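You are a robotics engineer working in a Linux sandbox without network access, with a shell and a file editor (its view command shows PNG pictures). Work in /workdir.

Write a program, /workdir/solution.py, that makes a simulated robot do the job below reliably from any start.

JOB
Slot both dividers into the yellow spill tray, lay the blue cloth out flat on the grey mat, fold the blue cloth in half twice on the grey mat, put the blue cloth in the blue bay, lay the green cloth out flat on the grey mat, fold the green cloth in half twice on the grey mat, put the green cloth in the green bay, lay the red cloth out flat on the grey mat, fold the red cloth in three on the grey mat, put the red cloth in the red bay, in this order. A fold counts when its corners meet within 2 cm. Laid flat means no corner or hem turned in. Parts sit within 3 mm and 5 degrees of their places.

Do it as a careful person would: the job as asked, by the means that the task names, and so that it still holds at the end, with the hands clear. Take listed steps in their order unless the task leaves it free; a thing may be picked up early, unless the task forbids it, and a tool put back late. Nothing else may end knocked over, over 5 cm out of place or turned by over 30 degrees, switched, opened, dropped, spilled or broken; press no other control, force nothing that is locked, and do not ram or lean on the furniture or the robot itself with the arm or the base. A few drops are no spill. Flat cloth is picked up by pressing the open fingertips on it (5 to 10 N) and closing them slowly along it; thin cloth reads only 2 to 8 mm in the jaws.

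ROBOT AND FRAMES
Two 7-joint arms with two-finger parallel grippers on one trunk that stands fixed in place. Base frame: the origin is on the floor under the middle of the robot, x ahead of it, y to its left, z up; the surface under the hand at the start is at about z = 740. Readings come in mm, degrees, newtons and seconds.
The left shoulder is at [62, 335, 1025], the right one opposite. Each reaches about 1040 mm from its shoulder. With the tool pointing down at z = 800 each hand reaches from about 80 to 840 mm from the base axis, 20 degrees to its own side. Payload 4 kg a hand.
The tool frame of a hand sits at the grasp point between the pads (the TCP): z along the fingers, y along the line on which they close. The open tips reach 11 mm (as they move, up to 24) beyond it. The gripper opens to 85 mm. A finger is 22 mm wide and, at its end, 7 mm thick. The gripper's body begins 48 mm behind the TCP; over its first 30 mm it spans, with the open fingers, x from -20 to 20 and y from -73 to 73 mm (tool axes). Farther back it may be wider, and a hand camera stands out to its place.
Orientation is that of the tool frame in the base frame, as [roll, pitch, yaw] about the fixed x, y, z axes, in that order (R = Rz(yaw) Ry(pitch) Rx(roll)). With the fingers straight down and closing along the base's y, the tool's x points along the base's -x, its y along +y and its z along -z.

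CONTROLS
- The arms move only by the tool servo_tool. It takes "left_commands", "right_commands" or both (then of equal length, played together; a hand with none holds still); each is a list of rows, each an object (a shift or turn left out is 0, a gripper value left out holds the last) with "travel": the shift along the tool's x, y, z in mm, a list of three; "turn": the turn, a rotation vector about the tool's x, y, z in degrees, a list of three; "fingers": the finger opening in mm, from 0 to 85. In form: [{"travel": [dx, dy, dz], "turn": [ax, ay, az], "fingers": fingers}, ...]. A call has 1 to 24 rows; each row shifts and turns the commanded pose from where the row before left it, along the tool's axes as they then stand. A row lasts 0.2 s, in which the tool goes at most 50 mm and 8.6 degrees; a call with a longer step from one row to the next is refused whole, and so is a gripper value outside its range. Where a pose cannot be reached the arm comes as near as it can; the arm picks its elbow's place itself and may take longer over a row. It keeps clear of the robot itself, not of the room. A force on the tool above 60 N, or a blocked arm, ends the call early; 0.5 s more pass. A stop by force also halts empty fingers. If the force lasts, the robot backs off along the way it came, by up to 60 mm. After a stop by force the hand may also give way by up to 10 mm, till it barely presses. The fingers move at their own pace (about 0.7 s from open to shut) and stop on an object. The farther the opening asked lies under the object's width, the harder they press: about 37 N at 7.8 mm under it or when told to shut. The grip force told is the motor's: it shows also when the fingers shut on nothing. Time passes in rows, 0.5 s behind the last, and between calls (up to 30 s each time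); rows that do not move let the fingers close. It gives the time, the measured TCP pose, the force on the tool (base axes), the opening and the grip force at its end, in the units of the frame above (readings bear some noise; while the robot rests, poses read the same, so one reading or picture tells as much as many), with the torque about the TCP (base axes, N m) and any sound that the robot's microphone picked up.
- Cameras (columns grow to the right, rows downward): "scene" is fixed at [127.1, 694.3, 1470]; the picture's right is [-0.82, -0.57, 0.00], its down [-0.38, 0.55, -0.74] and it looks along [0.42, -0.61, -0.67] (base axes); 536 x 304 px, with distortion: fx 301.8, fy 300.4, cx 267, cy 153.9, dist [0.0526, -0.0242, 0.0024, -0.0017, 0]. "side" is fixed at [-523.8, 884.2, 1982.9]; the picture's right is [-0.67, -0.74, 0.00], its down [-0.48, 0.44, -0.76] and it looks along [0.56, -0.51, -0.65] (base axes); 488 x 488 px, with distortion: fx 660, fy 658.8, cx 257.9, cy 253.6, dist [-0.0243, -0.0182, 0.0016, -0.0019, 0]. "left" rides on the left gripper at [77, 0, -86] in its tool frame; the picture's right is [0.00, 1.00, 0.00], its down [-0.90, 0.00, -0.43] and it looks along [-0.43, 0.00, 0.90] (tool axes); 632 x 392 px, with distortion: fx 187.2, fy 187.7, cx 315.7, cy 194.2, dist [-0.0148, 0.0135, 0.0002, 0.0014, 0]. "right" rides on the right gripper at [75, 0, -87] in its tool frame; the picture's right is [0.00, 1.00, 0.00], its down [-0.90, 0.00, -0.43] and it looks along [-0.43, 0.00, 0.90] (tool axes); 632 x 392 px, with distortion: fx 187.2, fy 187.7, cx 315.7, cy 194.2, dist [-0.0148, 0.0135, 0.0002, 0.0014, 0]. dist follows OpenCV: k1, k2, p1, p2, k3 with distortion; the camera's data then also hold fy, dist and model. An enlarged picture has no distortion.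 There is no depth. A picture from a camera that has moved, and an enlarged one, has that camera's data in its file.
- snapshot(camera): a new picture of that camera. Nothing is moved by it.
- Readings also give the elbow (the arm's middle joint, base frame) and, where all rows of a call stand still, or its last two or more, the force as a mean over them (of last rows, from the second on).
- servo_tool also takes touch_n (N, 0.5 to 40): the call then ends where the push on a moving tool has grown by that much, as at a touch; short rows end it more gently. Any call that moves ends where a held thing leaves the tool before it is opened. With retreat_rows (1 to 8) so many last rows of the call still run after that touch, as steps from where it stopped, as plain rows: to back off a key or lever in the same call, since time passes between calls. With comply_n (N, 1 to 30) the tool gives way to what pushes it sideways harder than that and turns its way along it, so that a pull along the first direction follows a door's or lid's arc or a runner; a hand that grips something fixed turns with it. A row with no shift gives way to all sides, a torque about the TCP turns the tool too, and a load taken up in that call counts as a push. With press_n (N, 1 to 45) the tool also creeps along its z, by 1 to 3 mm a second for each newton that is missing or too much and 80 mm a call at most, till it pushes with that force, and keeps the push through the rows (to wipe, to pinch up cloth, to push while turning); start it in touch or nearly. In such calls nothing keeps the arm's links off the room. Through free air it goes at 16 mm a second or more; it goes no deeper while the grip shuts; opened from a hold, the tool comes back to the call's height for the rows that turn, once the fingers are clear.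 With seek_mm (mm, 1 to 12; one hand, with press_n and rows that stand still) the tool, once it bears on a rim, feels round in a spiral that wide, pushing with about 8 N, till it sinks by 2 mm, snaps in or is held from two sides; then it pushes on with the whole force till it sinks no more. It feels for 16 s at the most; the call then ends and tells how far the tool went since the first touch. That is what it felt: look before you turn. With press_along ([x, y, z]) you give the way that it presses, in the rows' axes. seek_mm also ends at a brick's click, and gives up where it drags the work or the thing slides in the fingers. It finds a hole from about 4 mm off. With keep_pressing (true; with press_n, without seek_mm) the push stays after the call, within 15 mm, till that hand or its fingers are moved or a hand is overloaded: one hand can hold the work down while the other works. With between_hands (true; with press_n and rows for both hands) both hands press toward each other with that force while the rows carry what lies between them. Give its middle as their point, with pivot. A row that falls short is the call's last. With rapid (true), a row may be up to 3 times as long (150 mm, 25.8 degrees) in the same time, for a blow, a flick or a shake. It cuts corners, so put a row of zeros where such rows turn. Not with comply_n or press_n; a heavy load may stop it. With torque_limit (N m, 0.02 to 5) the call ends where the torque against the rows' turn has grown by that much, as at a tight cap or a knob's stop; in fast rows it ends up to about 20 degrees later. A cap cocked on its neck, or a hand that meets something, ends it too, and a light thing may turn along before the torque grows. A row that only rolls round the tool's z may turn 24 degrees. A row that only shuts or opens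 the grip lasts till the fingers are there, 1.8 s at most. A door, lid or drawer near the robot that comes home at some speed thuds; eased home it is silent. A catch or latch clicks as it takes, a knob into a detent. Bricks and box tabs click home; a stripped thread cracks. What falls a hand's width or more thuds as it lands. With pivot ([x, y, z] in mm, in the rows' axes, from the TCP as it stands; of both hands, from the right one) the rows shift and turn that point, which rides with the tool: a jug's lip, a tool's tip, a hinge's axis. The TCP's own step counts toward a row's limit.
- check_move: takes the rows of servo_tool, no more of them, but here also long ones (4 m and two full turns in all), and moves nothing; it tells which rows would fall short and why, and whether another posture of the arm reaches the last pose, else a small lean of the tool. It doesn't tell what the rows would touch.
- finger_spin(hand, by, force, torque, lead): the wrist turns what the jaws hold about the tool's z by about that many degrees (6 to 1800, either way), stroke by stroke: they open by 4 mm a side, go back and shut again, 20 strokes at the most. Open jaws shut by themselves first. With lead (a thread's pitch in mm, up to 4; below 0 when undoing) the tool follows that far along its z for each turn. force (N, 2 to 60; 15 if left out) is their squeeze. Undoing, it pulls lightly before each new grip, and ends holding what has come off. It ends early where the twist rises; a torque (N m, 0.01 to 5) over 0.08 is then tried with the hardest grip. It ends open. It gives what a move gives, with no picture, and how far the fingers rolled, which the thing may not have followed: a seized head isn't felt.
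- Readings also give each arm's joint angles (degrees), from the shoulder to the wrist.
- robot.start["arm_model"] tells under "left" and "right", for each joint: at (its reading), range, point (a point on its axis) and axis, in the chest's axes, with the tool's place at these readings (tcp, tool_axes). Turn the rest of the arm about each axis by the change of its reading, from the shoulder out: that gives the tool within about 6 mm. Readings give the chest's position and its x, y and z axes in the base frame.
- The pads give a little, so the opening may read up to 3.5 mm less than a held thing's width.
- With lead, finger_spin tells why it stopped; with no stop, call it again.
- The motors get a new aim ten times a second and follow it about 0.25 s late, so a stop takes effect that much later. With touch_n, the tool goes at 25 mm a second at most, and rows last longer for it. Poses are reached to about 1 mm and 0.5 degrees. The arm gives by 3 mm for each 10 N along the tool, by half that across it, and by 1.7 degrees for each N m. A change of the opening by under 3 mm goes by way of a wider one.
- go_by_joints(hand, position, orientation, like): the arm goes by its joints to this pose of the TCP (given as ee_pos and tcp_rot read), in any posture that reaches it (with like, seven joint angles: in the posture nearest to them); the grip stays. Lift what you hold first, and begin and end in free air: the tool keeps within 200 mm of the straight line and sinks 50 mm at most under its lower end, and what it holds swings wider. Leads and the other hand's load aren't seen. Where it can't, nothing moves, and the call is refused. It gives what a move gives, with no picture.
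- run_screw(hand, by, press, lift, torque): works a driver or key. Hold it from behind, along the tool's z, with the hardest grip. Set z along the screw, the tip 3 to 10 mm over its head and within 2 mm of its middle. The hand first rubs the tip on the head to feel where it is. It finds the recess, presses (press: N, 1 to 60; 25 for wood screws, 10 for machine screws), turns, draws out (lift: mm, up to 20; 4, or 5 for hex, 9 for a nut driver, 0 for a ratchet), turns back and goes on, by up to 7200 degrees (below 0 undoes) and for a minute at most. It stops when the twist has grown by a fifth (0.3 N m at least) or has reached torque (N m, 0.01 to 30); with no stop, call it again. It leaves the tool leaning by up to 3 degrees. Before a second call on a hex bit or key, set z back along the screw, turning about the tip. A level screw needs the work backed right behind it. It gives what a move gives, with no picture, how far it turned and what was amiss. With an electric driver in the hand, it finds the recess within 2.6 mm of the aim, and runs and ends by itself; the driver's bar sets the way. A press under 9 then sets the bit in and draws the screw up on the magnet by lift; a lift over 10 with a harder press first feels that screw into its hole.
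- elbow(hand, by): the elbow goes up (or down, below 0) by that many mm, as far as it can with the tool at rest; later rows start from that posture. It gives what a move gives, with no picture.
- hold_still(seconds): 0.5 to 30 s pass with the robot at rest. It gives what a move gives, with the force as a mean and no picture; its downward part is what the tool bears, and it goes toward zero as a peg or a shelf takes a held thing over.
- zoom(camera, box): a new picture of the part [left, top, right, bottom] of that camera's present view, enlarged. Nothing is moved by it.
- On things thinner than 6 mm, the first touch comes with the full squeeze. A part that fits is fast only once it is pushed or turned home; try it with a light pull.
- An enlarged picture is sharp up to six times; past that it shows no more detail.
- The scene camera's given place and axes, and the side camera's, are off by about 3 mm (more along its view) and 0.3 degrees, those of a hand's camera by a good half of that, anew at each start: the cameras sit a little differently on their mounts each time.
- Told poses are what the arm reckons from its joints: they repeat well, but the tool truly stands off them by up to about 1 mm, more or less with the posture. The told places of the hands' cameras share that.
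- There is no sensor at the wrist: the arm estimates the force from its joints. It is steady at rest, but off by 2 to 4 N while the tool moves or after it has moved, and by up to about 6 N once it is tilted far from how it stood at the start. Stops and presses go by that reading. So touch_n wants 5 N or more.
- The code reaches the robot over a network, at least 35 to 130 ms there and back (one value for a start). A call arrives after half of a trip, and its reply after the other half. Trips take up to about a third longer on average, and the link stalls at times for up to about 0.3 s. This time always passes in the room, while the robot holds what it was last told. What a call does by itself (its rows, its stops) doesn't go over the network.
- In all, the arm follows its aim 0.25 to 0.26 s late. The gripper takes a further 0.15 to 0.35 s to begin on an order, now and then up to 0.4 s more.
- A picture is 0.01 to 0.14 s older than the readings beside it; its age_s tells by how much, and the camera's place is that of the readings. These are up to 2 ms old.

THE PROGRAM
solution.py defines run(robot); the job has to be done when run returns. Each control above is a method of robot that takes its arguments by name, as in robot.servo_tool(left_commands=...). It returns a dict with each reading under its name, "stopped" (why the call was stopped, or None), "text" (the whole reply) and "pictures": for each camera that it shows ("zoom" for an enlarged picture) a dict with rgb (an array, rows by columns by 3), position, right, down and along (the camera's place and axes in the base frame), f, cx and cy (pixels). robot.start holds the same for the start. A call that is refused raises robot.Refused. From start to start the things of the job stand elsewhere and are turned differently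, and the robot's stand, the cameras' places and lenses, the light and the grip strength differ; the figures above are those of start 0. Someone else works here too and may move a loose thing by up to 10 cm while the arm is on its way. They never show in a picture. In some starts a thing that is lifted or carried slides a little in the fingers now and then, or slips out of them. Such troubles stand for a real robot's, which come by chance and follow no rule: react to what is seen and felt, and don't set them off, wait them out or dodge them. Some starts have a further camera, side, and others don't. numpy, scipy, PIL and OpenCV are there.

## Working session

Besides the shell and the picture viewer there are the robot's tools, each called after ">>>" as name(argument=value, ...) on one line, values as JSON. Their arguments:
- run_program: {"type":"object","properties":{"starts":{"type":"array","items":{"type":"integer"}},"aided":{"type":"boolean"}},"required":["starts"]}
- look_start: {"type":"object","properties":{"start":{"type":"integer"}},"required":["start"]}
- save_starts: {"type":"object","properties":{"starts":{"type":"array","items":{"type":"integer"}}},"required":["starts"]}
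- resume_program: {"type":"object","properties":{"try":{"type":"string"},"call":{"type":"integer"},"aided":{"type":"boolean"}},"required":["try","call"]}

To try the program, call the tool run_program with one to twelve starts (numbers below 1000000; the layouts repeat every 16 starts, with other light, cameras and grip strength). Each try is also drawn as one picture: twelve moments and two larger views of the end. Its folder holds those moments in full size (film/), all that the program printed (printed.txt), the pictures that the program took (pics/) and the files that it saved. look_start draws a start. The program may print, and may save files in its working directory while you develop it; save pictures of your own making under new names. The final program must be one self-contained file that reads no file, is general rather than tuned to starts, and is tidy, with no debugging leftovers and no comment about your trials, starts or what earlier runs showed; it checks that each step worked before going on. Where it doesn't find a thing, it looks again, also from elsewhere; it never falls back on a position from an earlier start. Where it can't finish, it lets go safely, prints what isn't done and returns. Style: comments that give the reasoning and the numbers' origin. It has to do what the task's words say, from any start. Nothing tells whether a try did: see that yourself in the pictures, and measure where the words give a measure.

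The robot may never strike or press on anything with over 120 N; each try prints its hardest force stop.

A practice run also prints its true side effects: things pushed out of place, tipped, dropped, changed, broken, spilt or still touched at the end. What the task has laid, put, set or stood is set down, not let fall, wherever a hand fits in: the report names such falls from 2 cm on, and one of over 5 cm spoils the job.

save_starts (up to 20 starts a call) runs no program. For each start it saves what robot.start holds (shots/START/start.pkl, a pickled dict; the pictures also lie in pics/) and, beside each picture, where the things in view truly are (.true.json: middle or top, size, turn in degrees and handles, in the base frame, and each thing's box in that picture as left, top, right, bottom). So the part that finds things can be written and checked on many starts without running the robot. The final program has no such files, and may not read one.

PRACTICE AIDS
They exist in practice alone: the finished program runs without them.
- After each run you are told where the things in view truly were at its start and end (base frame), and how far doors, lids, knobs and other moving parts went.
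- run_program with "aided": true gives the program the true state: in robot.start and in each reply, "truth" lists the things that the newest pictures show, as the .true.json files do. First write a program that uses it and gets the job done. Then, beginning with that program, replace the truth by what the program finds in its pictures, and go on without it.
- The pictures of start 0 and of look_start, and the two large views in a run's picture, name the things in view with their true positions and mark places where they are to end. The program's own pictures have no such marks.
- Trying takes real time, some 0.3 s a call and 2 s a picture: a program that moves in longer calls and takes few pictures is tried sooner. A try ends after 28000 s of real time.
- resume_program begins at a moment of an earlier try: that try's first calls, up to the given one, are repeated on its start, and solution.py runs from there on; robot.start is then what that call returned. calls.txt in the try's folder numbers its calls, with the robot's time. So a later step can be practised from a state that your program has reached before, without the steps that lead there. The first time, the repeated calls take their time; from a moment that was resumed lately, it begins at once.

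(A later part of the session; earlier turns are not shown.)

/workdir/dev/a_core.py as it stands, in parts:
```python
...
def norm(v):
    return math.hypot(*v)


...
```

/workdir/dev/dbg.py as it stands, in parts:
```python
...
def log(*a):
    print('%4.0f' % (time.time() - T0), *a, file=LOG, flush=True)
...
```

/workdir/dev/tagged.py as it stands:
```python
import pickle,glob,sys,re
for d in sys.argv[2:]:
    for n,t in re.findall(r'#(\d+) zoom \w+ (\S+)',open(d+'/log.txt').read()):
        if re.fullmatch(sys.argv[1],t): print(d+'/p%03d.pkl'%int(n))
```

```bash
cd /workdir; python3 dev/ops.py $(ls -d runs/048_* | sort -V) | grep -v NOPLAN | cut -c1-150
```

```text
== 048_start12 ['406.5']  begin blue  > 0.46;
   lay232 R16L2 2.0,2.3@2,3:18,18 s223 r1.7,1.7 > 0.98 z 1 2 10 13 | 254 256 255 257 m 2 2 2 1;
   foldA R0L0 3.2,2.9 > 0.5 z 4 9 5 1 d 3 4 252 255 | e 261 131;
   foldC R24L5 4.1,2.9 > 0.27 z 3 1 9 1 d 17 3d 17 | e 133 133;
   stow R9 4.1 > 0.23 z 5 6 14 4 d 15 3d 16 | e 124 128; begin green  > 0.25;
   single L0 miss@3:19 > 0.26;
   single L0 3.5@3:52 > 0.45;
   lay229W L2R2 5.5,2.0@1,3:16,17 r0.0,2.0 > 0.42;
   lay327 R0L0 2.9,3.2@3,1:5,25 s291 > 0.26;
   lay327 R0L0 2.9,2.9@3,1:5,21 s287 > 0.43;
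   lay186 R2L2 2.9,2.3@3,2:6,26 s194 r2.3,1.7 > 0.95 z 1 1 6 1 | 259 243 244 263 m 23 2 10 0;
   lay226W R2L2 2.3,2.0@2,1:17,12 r1.7,1.2 > 0.96 z 3 13 12 19 | 254 255 256 251 m 1 9 0 13;
   smooth8 L1 >;
   smooth13 L1 > 0.98 z 3 6 12 17 | 256 253 254 255 m 2 3 1 4;
   foldA R0L0 2.0,2.0 > 0.5 z 2 2 21 20 d 8 9 241 248 | e 263 133;
   foldC R9L5 2.0,3.5 > 0.27 z 1 10 7 5 d 15 3d 18 | e 133 134;
== 048_start13 ['413.3']  begin blue  > 0.31;
   lay232 R8L8 3.9,3.1@2,3:18,22 s148 r0.0,0.0 > 0.72;
   lay232 R2L8 2.3,2.3@1,0:16,20 s225 r1.6,1.6 > 0.97 z 13 13 1 1 | 253 255 252 254 m 2 7 9 1 !left hand out of reach, approached as fa;
   smooth7 L1 >;
   smooth9 L1 > 0.98 z 13 13 1 2 | 253 255 252 254 m 2 3 3 1;
   foldA R0L0 2.3,2.3 > 0.5 z 1 1 3 2 d 1 5 254 254 | e 260 131;
   foldC R5L9 6.8,2.3 > 0.25 z 1 41 14 2 d 35 3d 51 | e 130 132;
   clear  >;
   stow R9 8.3 > 0.24 z 4 35 18 5 d 21 3d 37 | e 123 127; begin red  > 0.24;
   lay232 L2R2 2.3,2.3@3,1:15,17 s331 r2.3,1.6 > 0.5;
   lay170 R2L2 2.3,2.3@0,3:19,45 s174 r1.6,1.3 > 0.91 z 11 11 4 26 | 299 256 264 247 m 5 4 27 1;
   lay268W L2R2 2.1,2.3@1,0:10,17 r0.0,1.6 > 0.98 z 13 1 1 12 | 294 254 291 253 m 2 5 4 3;
   foldA R0L0 2.3,5.2 > 0.67 z 14 6 3 13 d 100 101 237 257 | e 205 259;
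   foldC R3L3 2.9,2.9 > 0.35 z 8 15 15 12 d 77 86 251 254 | e 106 261;
   stow R3 6.5 > 0.33 z 10 34 6 17 d 70 96 240 244 | e 115 263;
== 048_start14 ['391.2']  begin blue  > 0.35;
   lay232 L2R8 2.3,3.2@3,1:17,18 s286 r2.3,0.0 > 0.39;
   lay178 R2L2 9.5,9.5@2,3:18,36 s186 r2.0,2.0 > 0.97 z 12 1 1 14 | 257 257 256 250 m 9 1 3 4;
   smooth8 L1 > 0.97 z 12 1 1 14 | 257 257 257 250 m 5 1 3 4;
   foldA R0L0 3.2,2.9 > 0.49 z 18 8 7 17 d 4 5 251 253 | e 263 131;
   foldC R24L3 2.9,3.6 > 0.25 z 1 4 4 6 d 20 3d 21 | e 133 131;
   stow R9 8.5 > 0.24 z 5 8 7 8 d 19 3d 19 | e 133 128; begin green  > 0.26;
   single L0 2.3@3:18 > 0.68;
   lay225W R8L2 2.3,2.9@0,1:15,16 r1.6,1.6 > 0.99 z 9 1 1 1 | 254 255 262 259 m 1 12 2 18;
   smooth11 L1 >;
   smooth18 L1 > 1.0 z 8 1 1 1 | 256 257 259 258 m 1 10 3 17;
   lay225W L8R2 2.3,3.6@2,1:19,16 r2.0,1.6 > 0.98 z 1 11 12 11 | 259 254 254 256 m 19 5 2 2;
   smooth19 L1 > 0.98 z 1 11 12 15 | 259 255 255 254 m 1 5 2 2;
   foldA R0L0 5.9,3.2 > 0.51 z 6 14 20 1 d 3 8 255 255 | e 264 131;
   foldC R9L3 5.2,8.5 > 0.26 z 5 2 4 1 d 10 3d 10 | e 126 133;
   stow R3 12.1 > 0.25 z 9 7 6 4 d 8 3d 9 | e 130 134;
== 048_start15 ['400.2']  begin blue  > 0.37;
   lay232 R2L16 2.4,2.0@2,3:22,19 s219 r1.6,1.6 > 0.97 z 1 1 10 12 | 248 254 251 251 m 2 2 0 3;
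   foldA R0L0 2.0,2.0 > 0.51 z 1 3 16 4 d 1 7 251 252 | e 261 130;
   foldC R24L5 2.4,2.8 > 0.27 z 1 3 5 6 d 27 3d 27 | e 138 130;
   stow R9 4.0 > 0.25 z 4 5 13 12 d 26 3d 27 | e 141 133; begin red  > 0.23;
   lay232 L2R2 2.4,2.0@3,1:15,21 s335 r1.6,0.0 > 0.5;
   lay190 R2L2 2.4,2.4@0,3:15,44 s190 r1.6,1.6 > 0.95 z 12 15 4 13 | 288 254 289 252 m 11 4 1 1;
   lay259W L2R2 2.0,2.0@3,2:17,19 r1.6,1.6 > 0.88 | 295 257 295 194 m 4 13 5 1;
   lay259 L8R8 1.6,2.0@0,1:16,9 s258 r0.0,1.2 > 0.99 z 4 7 5 10 | 297 251 296 255 m 2 1 9 5;
   smooth9 L1 > 0.99 z 4 16 5 10 | 298 252 296 254 m 2 1 5 4;
   foldA R0L0 2.0,2.4 > 0.66 z 1 17 8 1 d 97 105 243 256 | e 203 261;
   foldC R3L3 2.4,2.4 > 0.34 z 15 10 4 18 d 79 86 242 251 | e 103 258;
   stow R3 6.0 > 0.34 z 17 20 14 32 d 77 85 238 239 | e 131 264;
== 048_start16 ['388.0']  begin blue  > 0.36;
   lay232 R8L2 1.9,2.3@2,3:23,17 s200 r0.0,1.5 > 0.9 | 251 258 224 254 m 3 6 2 0;
   lay223W L2R2 2.3,2.7@0,3:15,12 r1.5,1.5 > 0.98 z 10 1 6 1 | 255 253 258 258 m 5 0 6 3;
   foldA R0L0 6.1,2.3 > 0.49 z 12 3 1 3 d 2 7 248 249 | e 262 131;
   foldC R24L3 4.2,8.4 > 0.26 z 4 1 12 11 d 12 3d 16 | e 132 132;
   stow R9 8.7 > 0.26 z 6 5 12 19 d 14 3d 20 | e 133 125; begin green  > 0.26;
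   single L0 2.7@3:20 > 0.44;
   lay327 R0L8 3.0,3.0@3,1:13,16 s273 > 0.68;
   lay208 R2L2 2.3,4.6@2,1:22,6 s225 r1.1,2.7 > 0.97 z 1 16 11 1 | 258 261 251 252 m 19 5 13 0;
   lay231W R8L2 1.9,2.3@2,1:15,3 r0.0,1.5 > 0.96 z 5 2 1 11 | 253 250 257 258 m 2 3 5 22;
   smooth21 L1 > 0.96 z 5 1 1 16 | 253 251 258 258 m 2 3 5 4;
   foldA R0L0 2.7,6.1 > 0.51 z 1 12 12 16 d 4 11 246 248 | e 262 133;
   foldC R24L3 5.3,3.4 > 0.26 z 1 8 10 6 d 16 3d 16 | e 132 133;
   stow R3 10.6 > 0.26 z 4 11 15 9 d 20 3d 23 | e 134 127;
== 048_start17 ['376.5']  begin blue  > 0.48;
   lay232 R8L2 2.3,2.3@2,3:17,18 s220 r1.6,1.6 > 0.99 z 2 1 8 12 | 259 254 256 260 m 1 0 2 2;
   foldA R0L0 2.1,2.1 > 0.49 z 5 4 3 1 d 3 4 253 255 | e 263 132;
   foldC R5L16 5.7,8.8 > 0.28 z 3 7 10 1 d 30 3d 30 | e 140 138 !left forearm leant on something, up to 1 !left forearm leant on something, up to 9;
   clear  >;
   stow R9 8.3 > 0.25 z 5 14 16 4 d 28 3d 30 | e 138 134; begin red  > 0.23;
   single L16 2.1@1:17 > 0.69;
   lay191 R2L2 2.1,2.3@2,0:18,60 s199 r1.6,1.6 > 0.81;
   lay246 R2L2 2.1,2.1@2,3:13,17 s255 r0.0,1.6 > 0.88 | 258 289 236 276 m 17 3 8 38;
   lay258W R2L8 2.3,2.9@2,3:18,8 r1.6,2.3 > 0.95 z 1 25 11 6 | 295 261 299 245 m 1 0 20 6;
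   lay268W L2R2 2.1,1.6@3,2:6,13 r1.6,0.0 > 0.97 z 9 1 1 12 | 252 296 251 300 m 8 1 0 3;
   smooth7 L1 > 0.98 z 9 1 1 12 | 253 296 251 300 m 3 1 0 3;
   foldA R0L0 2.1,2.1 > 0.65 z 1 5 6 1 d 95 100 247 254 | e 210 264;
   foldC R3L3 2.1,2.1 > 0.35 z 12 4 3 19 d 75 85 251 258 | e 120 272;
== 048_start18 ['384.2']  begin blue  > 0.26;
   lay232 R2L24 3.2,2.5@2,3:20,18 s236 r1.5,0.5 > 0.94 z 1 1 13 1 | 255 253 247 249 m 7 1 7 5;
   foldA R0L0 2.8,2.5 > 0.5 z 11 3 1 9 d 2 9 247 249 | e 260 133;
   foldC R5L9 2.8,4.0 > 0.26 z 7 10 14 4 d 138 3d 138 | e 136 133;
   clear  >;
   stow R9 4.5 > 0.25 z 9 18 16 7 d 138 3d 138 | e 131 130; begin green  > 0.26;
   single L0 3.2@3:18 > 0.49;
   lay220 R2L2 2.5,9.2@3,0:23,83 s245 r2.0,2.5 > 0.67;
   lay227W L2R2 2.5,2.5@1,2:18,19 r2.0,1.5 > 0.98 z 3 11 12 1 | 258 259 255 259 m 3 15 1 2;
   smooth15 L1 > 0.99 z 3 11 12 1 | 259 257 255 259 m 4 14 1 2;
   lay229W R2L2 2.5,2.5@1,0:12,16 r2.0,1.5 > 1.0 z 9 1 1 11 | 260 261 256 260 m 1 12 3 13;
   smooth11 L1 >;
   smooth13 L1 > 1.0 z 9 1 1 15 | 259 262 257 260 m 1 11 3 5;
   lay229W L2R2 2.0,2.5@3,0:7,15 r0.0,2.0 > 0.96 z 12 15 14 1 | 259 256 258 250 m 5 7 2 5;
   smooth7 L1 > 0.96 z 12 13 14 1 | 259 256 258 249 m 4 2 2 5;
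   foldA R0L0 3.5,2.8 > 0.49 z 18 1 1 3 d 5 9 253 254 | e 266 130;
== 048_start19 ['389.7']  begin blue  > 0.43;
   lay232 R8L2 2.0,2.4@2,3:17,23 s220 r1.5,1.5 > 0.95 z 4 2 8 14 | 246 246 251 257 m 1 5 2 1;
   foldA R0L0 2.4,2.0 > 0.52 z 8 8 7 1 d 2 4 254 256 | e 259 131;
   foldC R24L3 2.8,9.7 > 0.29 z 4 0 9 1 d 39 3d 40 | e 143 130;
   clear  >;
   stow R9 7.6 > 0.27 z 6 5 14 4 d 25 3d 25 | e 137 127; begin red  > 0.24;
   lay232 L2R8 2.8,2.4@3,1:23,14 s270 r2.4,0.0 > 0.42;
   lay211 R2L2 2.4,8.8@2,3:23,53 s248 r1.5,2.0 > 0.68;
   lay209 R2L2 2.0,2.4@2,1:14,14 s209 r1.5,0.8 > 0.98 z 0 18 12 5 | 251 290 257 287 m 1 6 1 11;
   lay260W L2R2 2.4,2.4@3,2:15,18 r1.5,1.5 > 0.98 z 8 1 11 7 | 254 298 259 288 m 5 2 3 3;
   foldA R0L0 2.0,2.4 > 0.66 z 1 3 11 2 d 111 112 242 252 | e 213 268;
   foldC R3L3 2.4,3.6 > 0.35 z 12 3 9 14 d 69 83 242 243 | e 108 268;
   stow R3 3.6 > 0.31 z 11 22 4 28 d 52 90 239 240 | e 108 264;
== 048_start20 ['346.6']  begin blue  > 0.38;
   lay232 R8L2 2.4,2.4@2,3:20,20 s225 r2.0,1.6 > 0.95 z 3 3 13 14 | 257 248 246 253 m 0 2 5 2;
   foldA R0L0 2.8,2.4 > 0.51 z 6 9 1 1 d 3 3 254 256 | e 260 133;
   foldC R9L3 miss > 0.48 z 5 5 6 1 d 6 17 241 243 | e 254 131 !right forearm leant on something, up to  !left forearm leant on something, up to 3 !le
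   foldC R24L3 4.4,8.0 > 0.27 z 2 8 6 1 d 15 3d 16 | e 132 139;
   clear  >;
   stow R3 9.6 > 0.25 z 4 10 8 4 d 18 3d 18 | e 130 136; begin green  > 0.25;
   single L0 miss@3:19 > 0.26;
   single L0 2.8@3:61 > 0.38;
   lay327 R0L0 2.4,2.4@3,1:49,19 s262 > 0.63;
   lay206 L2R2 miss@0,1:17,18 > 0.63 !(right hand): force on tool passed its l;
   lay208T L32R0 4.4,3.2@1,3:40,48 s229 r1.6,3.2 > 0.66;
   lay202 R2L2 miss@0,1:17,34 > 0.66;
   lay207T L0R0 2.4,4.4@1,2:30,90 s221 r0.0,9.2 > 0.72 !TROUBLE time;
== 048_start21 ['346.1']  begin blue  > 0.46;
   lay232 R8L2 2.4,2.4@2,3:20,20 s212 r1.6,1.6 > 0.98 z 1 1 9 12 | 252 251 252 253 m 1 1 4 2;
   foldA R0L0 2.4,4.0 > 0.51 z 3 4 3 1 d 3 3 253 255 | e 260 131;
   foldC R24L5 6.0,9.2 > 0.28 z 3 6 10 1 d 26 3d 26 | e 137 131;
   clear  >;
   stow R9 3.1 > 0.26 z 5 9 11 4 d 26 3d 27 | e 132 129; begin red  > 0.26;
   single L8 3.1@3:20 > 0.42;
   lay232 L2R32 5.2,1.9@1,0:16,22 s260 r1.9,1.6 > 0.71;
   lay258W L2R2 2.4,7.6@2,3:16,22 r0.0,1.9 > 0.98 z 2 1 2 21 | 297 259 288 246 m 4 5 3 1;
   foldA R0L0 5.5,1.6 > 0.67 z 3 2 5 21 d 98 101 247 252 | e 202 259;
   foldC R3L3 2.4,2.4 > 0.35 z 5 13 17 15 d 71 84 251 252 | e 104 260;
   stow R3 10.3 > 0.34 z 5 12 32 19 d 70 83 239 251 | e 101 254;
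== 048_start22 ['294.0']  begin blue  > 0.41;
   lay327 R24L0 3.6,3.1@2,0:42,25 s239 > 0.42;
   lay189 R2L2 2.4,1.9@1,0:17,17 s188 r0.0,0.5 > 0.69;
   lay167 L2R8 2.4,2.4@1,2:22,31 s168 r1.7,1.9 > 0.93 z 2 14 18 1 | 249 253 251 246 m 4 2 6 0 !TROUBLE time;
   clear  >;
   stow R9 3.1 > 0.54 z 1 4 4 4 d 93 144 146 154 | e 238 185; begin green  > 0.25;
   single L0 6.0@3:18 > 0.71;
   lay225W R8L2 2.4,2.9@0,1:15,17 r1.9,1.9 > 0.98 z 11 1 1 6 | 251 255 260 256 m 1 10 1 12;
   smooth9 L1 >;
   smooth11 L1 > 1.0 z 11 4 1 5 | 256 260 255 254 m 5 1 4 2;
   foldA R0L0 3.1,2.9 > 0.51 z 20 8 1 6 d 3 8 247 249 | e 262 131;
   foldC R9L3 2.9,4.3 > 0.26 z 1 18 1 7 d 17 3d 20 | e 131 132;
   stow R3 6.7 > 0.25 z 5 21 4 10 d 16 3d 24 | e 128 128;
== 048_start23 ['368.4']  begin blue  > 0.4;
   lay232 R16L8 1.3,2.3@2,3:16,20 s230 r0.0,1.6 > 0.98 z 1 1 2 14 | 255 254 257 258 m 6 3 12 2;
   smooth11 L1 > 0.99 z 1 1 2 14 | 255 254 257 258 m 6 3 2 2;
   foldA R0L0 2.0,2.0 > 0.51 z 3 8 8 1 d 2 5 253 255 | e 263 132;
   foldC R24L3 3.6,7.2 > 0.27 z 3 12 9 1 d 15 3d 18 | e 133 133;
   stow R9 10.1 > 0.26 z 6 17 13 4 d 12 3d 18 | e 131 127; begin red  > 0.24;
   lay232 L2R8 3.2,1.6@3,1:21,15 s250 r2.0,0.0 > 0.39;
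   lay356 L0R0 3.6,2.3@3,1:14,19 s348 > 0.55;
   lay202 L2R2 2.0,2.9@2,1:14,20 s211 r0.0,1.6 > 0.96 z 11 14 1 0 | 294 258 293 254 m 1 8 2 11;
   lay223W L8R2 2.3,2.3@3,0:12,18 r1.6,1.6 > 0.99 z 8 2 12 12 | 255 296 260 299 m 2 1 1 6 !right upper arm leant on something, up t;
   foldA R0L0 2.3,2.0 > 0.67 z 4 3 14 1 d 100 103 250 256 | e 204 262;
   foldC L3R3 2.3,2.3 > 0.35 z 15 4 13 18 d 81 84 250 253 | e 101 265 !right hand out of reach, approached as f;
   stow R3 7.2 > 0.34 z 16 8 12 35 d 65 81 238 248 | e 110 258;
```

```bash
cd /workdir; cat > dev/f2.py <<'E'
import sys,re,json,numpy as np
# page corners (lower, upper of the original layers) relative to the base's mean, after each phase of the second fold
for d in sys.argv[1:]:
    B=open(d+'/log.txt').read().split(' OP ')[1:]
    for i,blk in enumerate(B):
        if not blk.startswith('foldC') or 'PINCH [' not in blk: continue
        calls=re.findall(r'#\d+ t=\S+ (.*)\n *\d+ +K (\[.*)',blk); K=[np.array(json.loads(k),float) for _,k in calls]
        D=np.sort(np.linalg.norm(K[0][:,None]-K[0],axis=2)[np.triu_indices(4,1)])
        if D[1]>60: continue
        o=np.argsort(K[0][:,1]); page,base=o[:2],o[2:]; b=K[0][base].mean(0); p0=K[0][page].mean(0)
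        f=lambda k,b=b:'%3d,%3d,%2d'%(*(k[page].mean(0)-b)[:2],k[page][:,2].max()-741)
        ip=max(j for j,(c,_) in enumerate(calls) if "{'press_n': 7.0}" in c); kp=[j for j,(c,_) in enumerate(calls) if 'keep_pressing' in c]
        if len(kp)<2: continue
        out=[d[-7:].replace('start',''),re.findall(r'PINCH (\[.*?\])',blk)[-1].ljust(11),'len %d'%np.linalg.norm(b-p0),'pinch %3d'%(K[ip][page].mean(0)-p0)[1],'| turned',f(K[kp[0]-5]),'| near',f(K[kp[0]]),'| back',f(K[kp[1]-3]),'| swept',f(K[kp[1]-1]),'| end',f(K[-1]),'base %d,%d'%tuple((K[-1][base].mean(0)-b)[:2])]
        for nb in B[i+1:i+3]:
            if nb.startswith('stow') and 'STATE' in nb:
                k=np.array(json.loads(re.findall(r'STATE .*(\[\[.*\]\])',nb)[0]),float); out+=['| bay',f(k,k[base].mean(0))]
        print(*out)
E
python3 dev/f2.py $(ls -d runs/04[78]_* | sort -V); F=$(python3 dev/tagged.py 'foldC' runs/048_start{12,13,14,15,17,19,21,23,18,16,20,22}); echo $F
```

```text
_0 [0.8, 2.0]  len 254 pinch  20 | turned -38,-105,32 | near -41,-86,32 | back -37,-85, 5 | swept -37,-85, 5 | end -36,-85, 5 base 0,0
_3 [1.5, 2.9]  len 241 pinch  11 | turned -49,-95,22 | near -53,-85,24 | back -53,-81,24 | swept -53,-80,24 | end -53,-81,24 base -7,-4
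_4 [3.9, 5.2]  len 254 pinch  27 | turned   1,-35,17 | near   1,-35,17 | back   1,-19,20 | swept   2, -3,11 | end   2, -9,20 base 0,1 | bay   3,-21,20
_5 [2.0, 9.9]  len 254 pinch  22 | turned  -3,-33,16 | near  -3,-33,16 | back   0,-19,17 | swept   2,-11,13 | end   2,-11,14 base 0,0 | bay   3,-19,16
_6 [3.5, 3.5]  len 237 pinch  24 | turned  -3,-32,14 | near  -3,-31,14 | back   7,-18,14 | swept   6, -8,16 | end   7, -7,16 base 1,0
_9 [8.0, 9.4]  len 238 pinch  -4 | turned -22,-75,38 | near -27,-55,38 | back -21,-49,33 | swept  -9,-25,22 | end  -1,-25,22 base 0,3
11 [4.3, 2.6]  len 247 pinch  19 | turned  -2,-27,28 | near  -3,-27,29 | back   0,-18,19 | swept   0, -5, 9 | end   0, -9,21 base 0,3 | bay   6,-12,29
12 [4.1, 2.9]  len 255 pinch  27 | turned  -3, -8,33 | near  -3, -8,33 | back   1,  0,27 | swept   4, 13, 5 | end   4, 12, 9 base 2,-2 | bay  -4,  8,14
12 [2.0, 3.5]  len 248 pinch  23 | turned  -7, -7,27 | near  -6, -8,27 | back  -6,  0,29 | swept  -4, 20,12 | end   4, 16,10 base 2,5
13 [6.8, 2.3]  len 256 pinch  25 | turned -34,-52,15 | near -37,-44,14 | back -37,-32,17 | swept -27, -3,38 | end -15,  0,41 base 0,0 | bay -12,  4,35
14 [2.9, 3.6]  len 254 pinch  24 | turned  -4, -3,28 | near  -4, -4,28 | back  -3,  6,28 | swept   0, 17, 4 | end   0, 17, 4 base 5,-1 | bay  -9, 13, 8
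14 [5.2, 8.5]  len 255 pinch  23 | turned   2,-13,26 | near   2,-12,27 | back   4, -6,10 | swept   3,  8, 6 | end   6,  9, 5 base 6,1 | bay   4,  4, 9
15 [2.4, 2.8]  len 255 pinch  25 | turned  -7, -9,37 | near  -7, -9,37 | back  -4, -4,34 | swept  -1,  9, 5 | end  -1, 10, 6 base 4,-2 | bay  -8, 12,13
16 [4.2, 8.4]  len 252 pinch  20 | turned   0,-16,15 | near   0,-16,15 | back   4, -9,16 | swept   6,  9,13 | end   6, 10,12 base 3,0 | bay  -1,  7,19
16 [5.3, 3.4]  len 249 pinch  16 | turned  -9, -3,29 | near  -9, -3,29 | back  -5,  9,13 | swept  -5, 11, 5 | end  -6, 10,10 base 3,2 | bay  -8,  9,15
17 [5.7, 8.8]  len 255 pinch  21 | turned  -5,-23,24 | near  -5,-23,24 | back   1,  7,18 | swept   1, 12, 9 | end   0, 13,10 base 6,-6 | bay   0,  8,16
18 [2.8, 4.0]  len 251 pinch  22 | turned -40,-64,23 | near -62,-34,19 | back -63,-25,23 | swept -61,-20,14 | end -60,-21,14 base 6,3 | bay -69,-15,18
19 [2.8, 9.7]  len 256 pinch  18 | turned  -3,-18,28 | near  -3,-18,28 | back  -8,  1,46 | swept   0, 35, 6 | end   1, 32, 9 base 1,-1 | bay   3, 19,14
20 [4.4, 8.0]  len 244 pinch  20 | turned -10,-16,26 | near -10,-15,26 | back   3, -1,14 | swept   6,  8, 9 | end   8,  6, 8 base 0,1 | bay  11,  0,10
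21 [6.0, 9.2]  len 255 pinch  22 | turned   0,-17,24 | near   0,-17,24 | back   1,  8,54 | swept   5, 21,10 | end   5, 21,10 base 2,-1 | bay   5, 23,11
22 [2.9, 4.3]  len 251 pinch  18 | turned  -6,-12,29 | near  -6,-12,30 | back  -6, -5,15 | swept  -3,  6,18 | end  -3,  6,18 base 2,-2 | bay  -3, -2,21
23 [3.6, 7.2]  len 256 pinch  20 | turned  -5,-17,20 | near  -6,-18,19 | back   1,  4,16 | swept   3, 10, 8 | end   3,  9,12 base 2,-2 | bay  -1,  8,17
runs/048_start12/p050.pkl runs/048_start12/p193.pkl runs/048_start13/p081.pkl runs/048_start13/p083.pkl runs/048_start13/p170.pkl runs/048_start14/p076.pkl runs/048_start14/p178.pkl runs/048_start15/p051.pkl runs/048_start15/p164.pkl runs/048_start17/p051.pkl runs/048_start17/p053.pkl runs/048_start17/p177.pkl runs/048_start19/p050.pkl runs/048_start19/p052.pkl runs/048_start19/p156.pkl runs/048_start21/p051.pkl runs/048_start21/p053.pkl runs/048_start21/p138.pkl runs/048_start23/p058.pkl runs/048_start23/p158.pkl runs/048_start18/p051.pkl runs/048_start18/p053.pkl runs/048_start16/p065.pkl runs/048_start16/p169.pkl runs/048_start20/p043.pkl runs/048_start20/p063.pkl runs/048_start20/p065.pkl runs/048_start22/p132.pkl
```

```bash
cd /workdir; ls; ls dev; wc -l dev/*.py | tail -50; cat dev/b.sh
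```

```text
dev
pics
runs
shots
solution.py
start0
a_core.py
b.sh
b_cloth_see.py
base.py
c_room.py
c_see.py
d_cloth.py
data.py
dbg.py
dl.sh
e_div.py
even.py
f1.py
f2.py
fake.py
heaps.py
k.py
kin.py
l.sh
looks.py
mont.py
offers.py
old10_d_cloth.py
old11_d_cloth.py
old2_d_cloth.py
old3_d_cloth.py
old4_d_cloth.py
old5_d_cloth.py
old6_d_cloth.py
old7_d_cloth.py
old8_d_cloth.py
old9_d_cloth.py
old_a_core.py
old_d_cloth.py
old_halve.py
ops.py
pairs.py
pick.py
plans.py
plans2.py
plans3.py
rel.py
seq.py
show.py
smoke.py
tagged.py
tagp.py
trace.py
vis.py
x1.py
x10.py
x11.py
x12.py
x13.py
x14.py
x15.py
x16.py
x17.py
x18.py
x19.py
x2.py
x20.py
x21.py
x22.py
x23.py
x24.py
x25.py
x26.py
x27.py
x28.py
x3.py
x4.py
x5.py
x6.py
x7.py
x8.py
x9.py
xdiv.py
xlib.py
xroom.py
xtrial.py
zs.sh
   315 dev/old_a_core.py
   247 dev/old_d_cloth.py
    24 dev/old_halve.py
    23 dev/ops.py
     8 dev/pairs.py
     6 dev/pick.py
    40 dev/plans.py
    35 dev/plans2.py
    16 dev/plans3.py
    13 dev/rel.py
     9 dev/seq.py
    29 dev/show.py
    14 dev/smoke.py
     4 dev/tagged.py
     6 dev/tagp.py
    19 dev/trace.py
    15 dev/vis.py
    40 dev/x1.py
    12 dev/x10.py
    16 dev/x11.py
    14 dev/x12.py
     9 dev/x13.py
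    52 dev/x14.py
     7 dev/x15.py
    13 dev/x16.py
    11 dev/x17.py
     8 dev/x18.py
    36 dev/x19.py
    38 dev/x2.py
    15 dev/x20.py
     9 dev/x21.py
    36 dev/x22.py
    14 dev/x23.py
    17 dev/x24.py
    58 dev/x25.py
    18 dev/x26.py
    24 dev/x27.py
    21 dev/x28.py
    34 dev/x3.py
    35 dev/x4.py
    60 dev/x5.py
    14 dev/x6.py
    13 dev/x7.py
    22 dev/x8.py
    26 dev/x9.py
    20 dev/xdiv.py
    25 dev/xlib.py
   124 dev/xroom.py
    18 dev/xtrial.py
  8140 total
cd /workdir; cat dev/a_core.py dev/b_cloth_see.py dev/c_see.py dev/c_room.py dev/e_div.py dev/d_cloth.py dev/dbg.py dev/xlib.py dev/xroom.py dev/xdiv.py dev/$1.py > solution.py; (cd /tmp; python3 -c "exec(open('/workdir/solution.py').read())"); date
```

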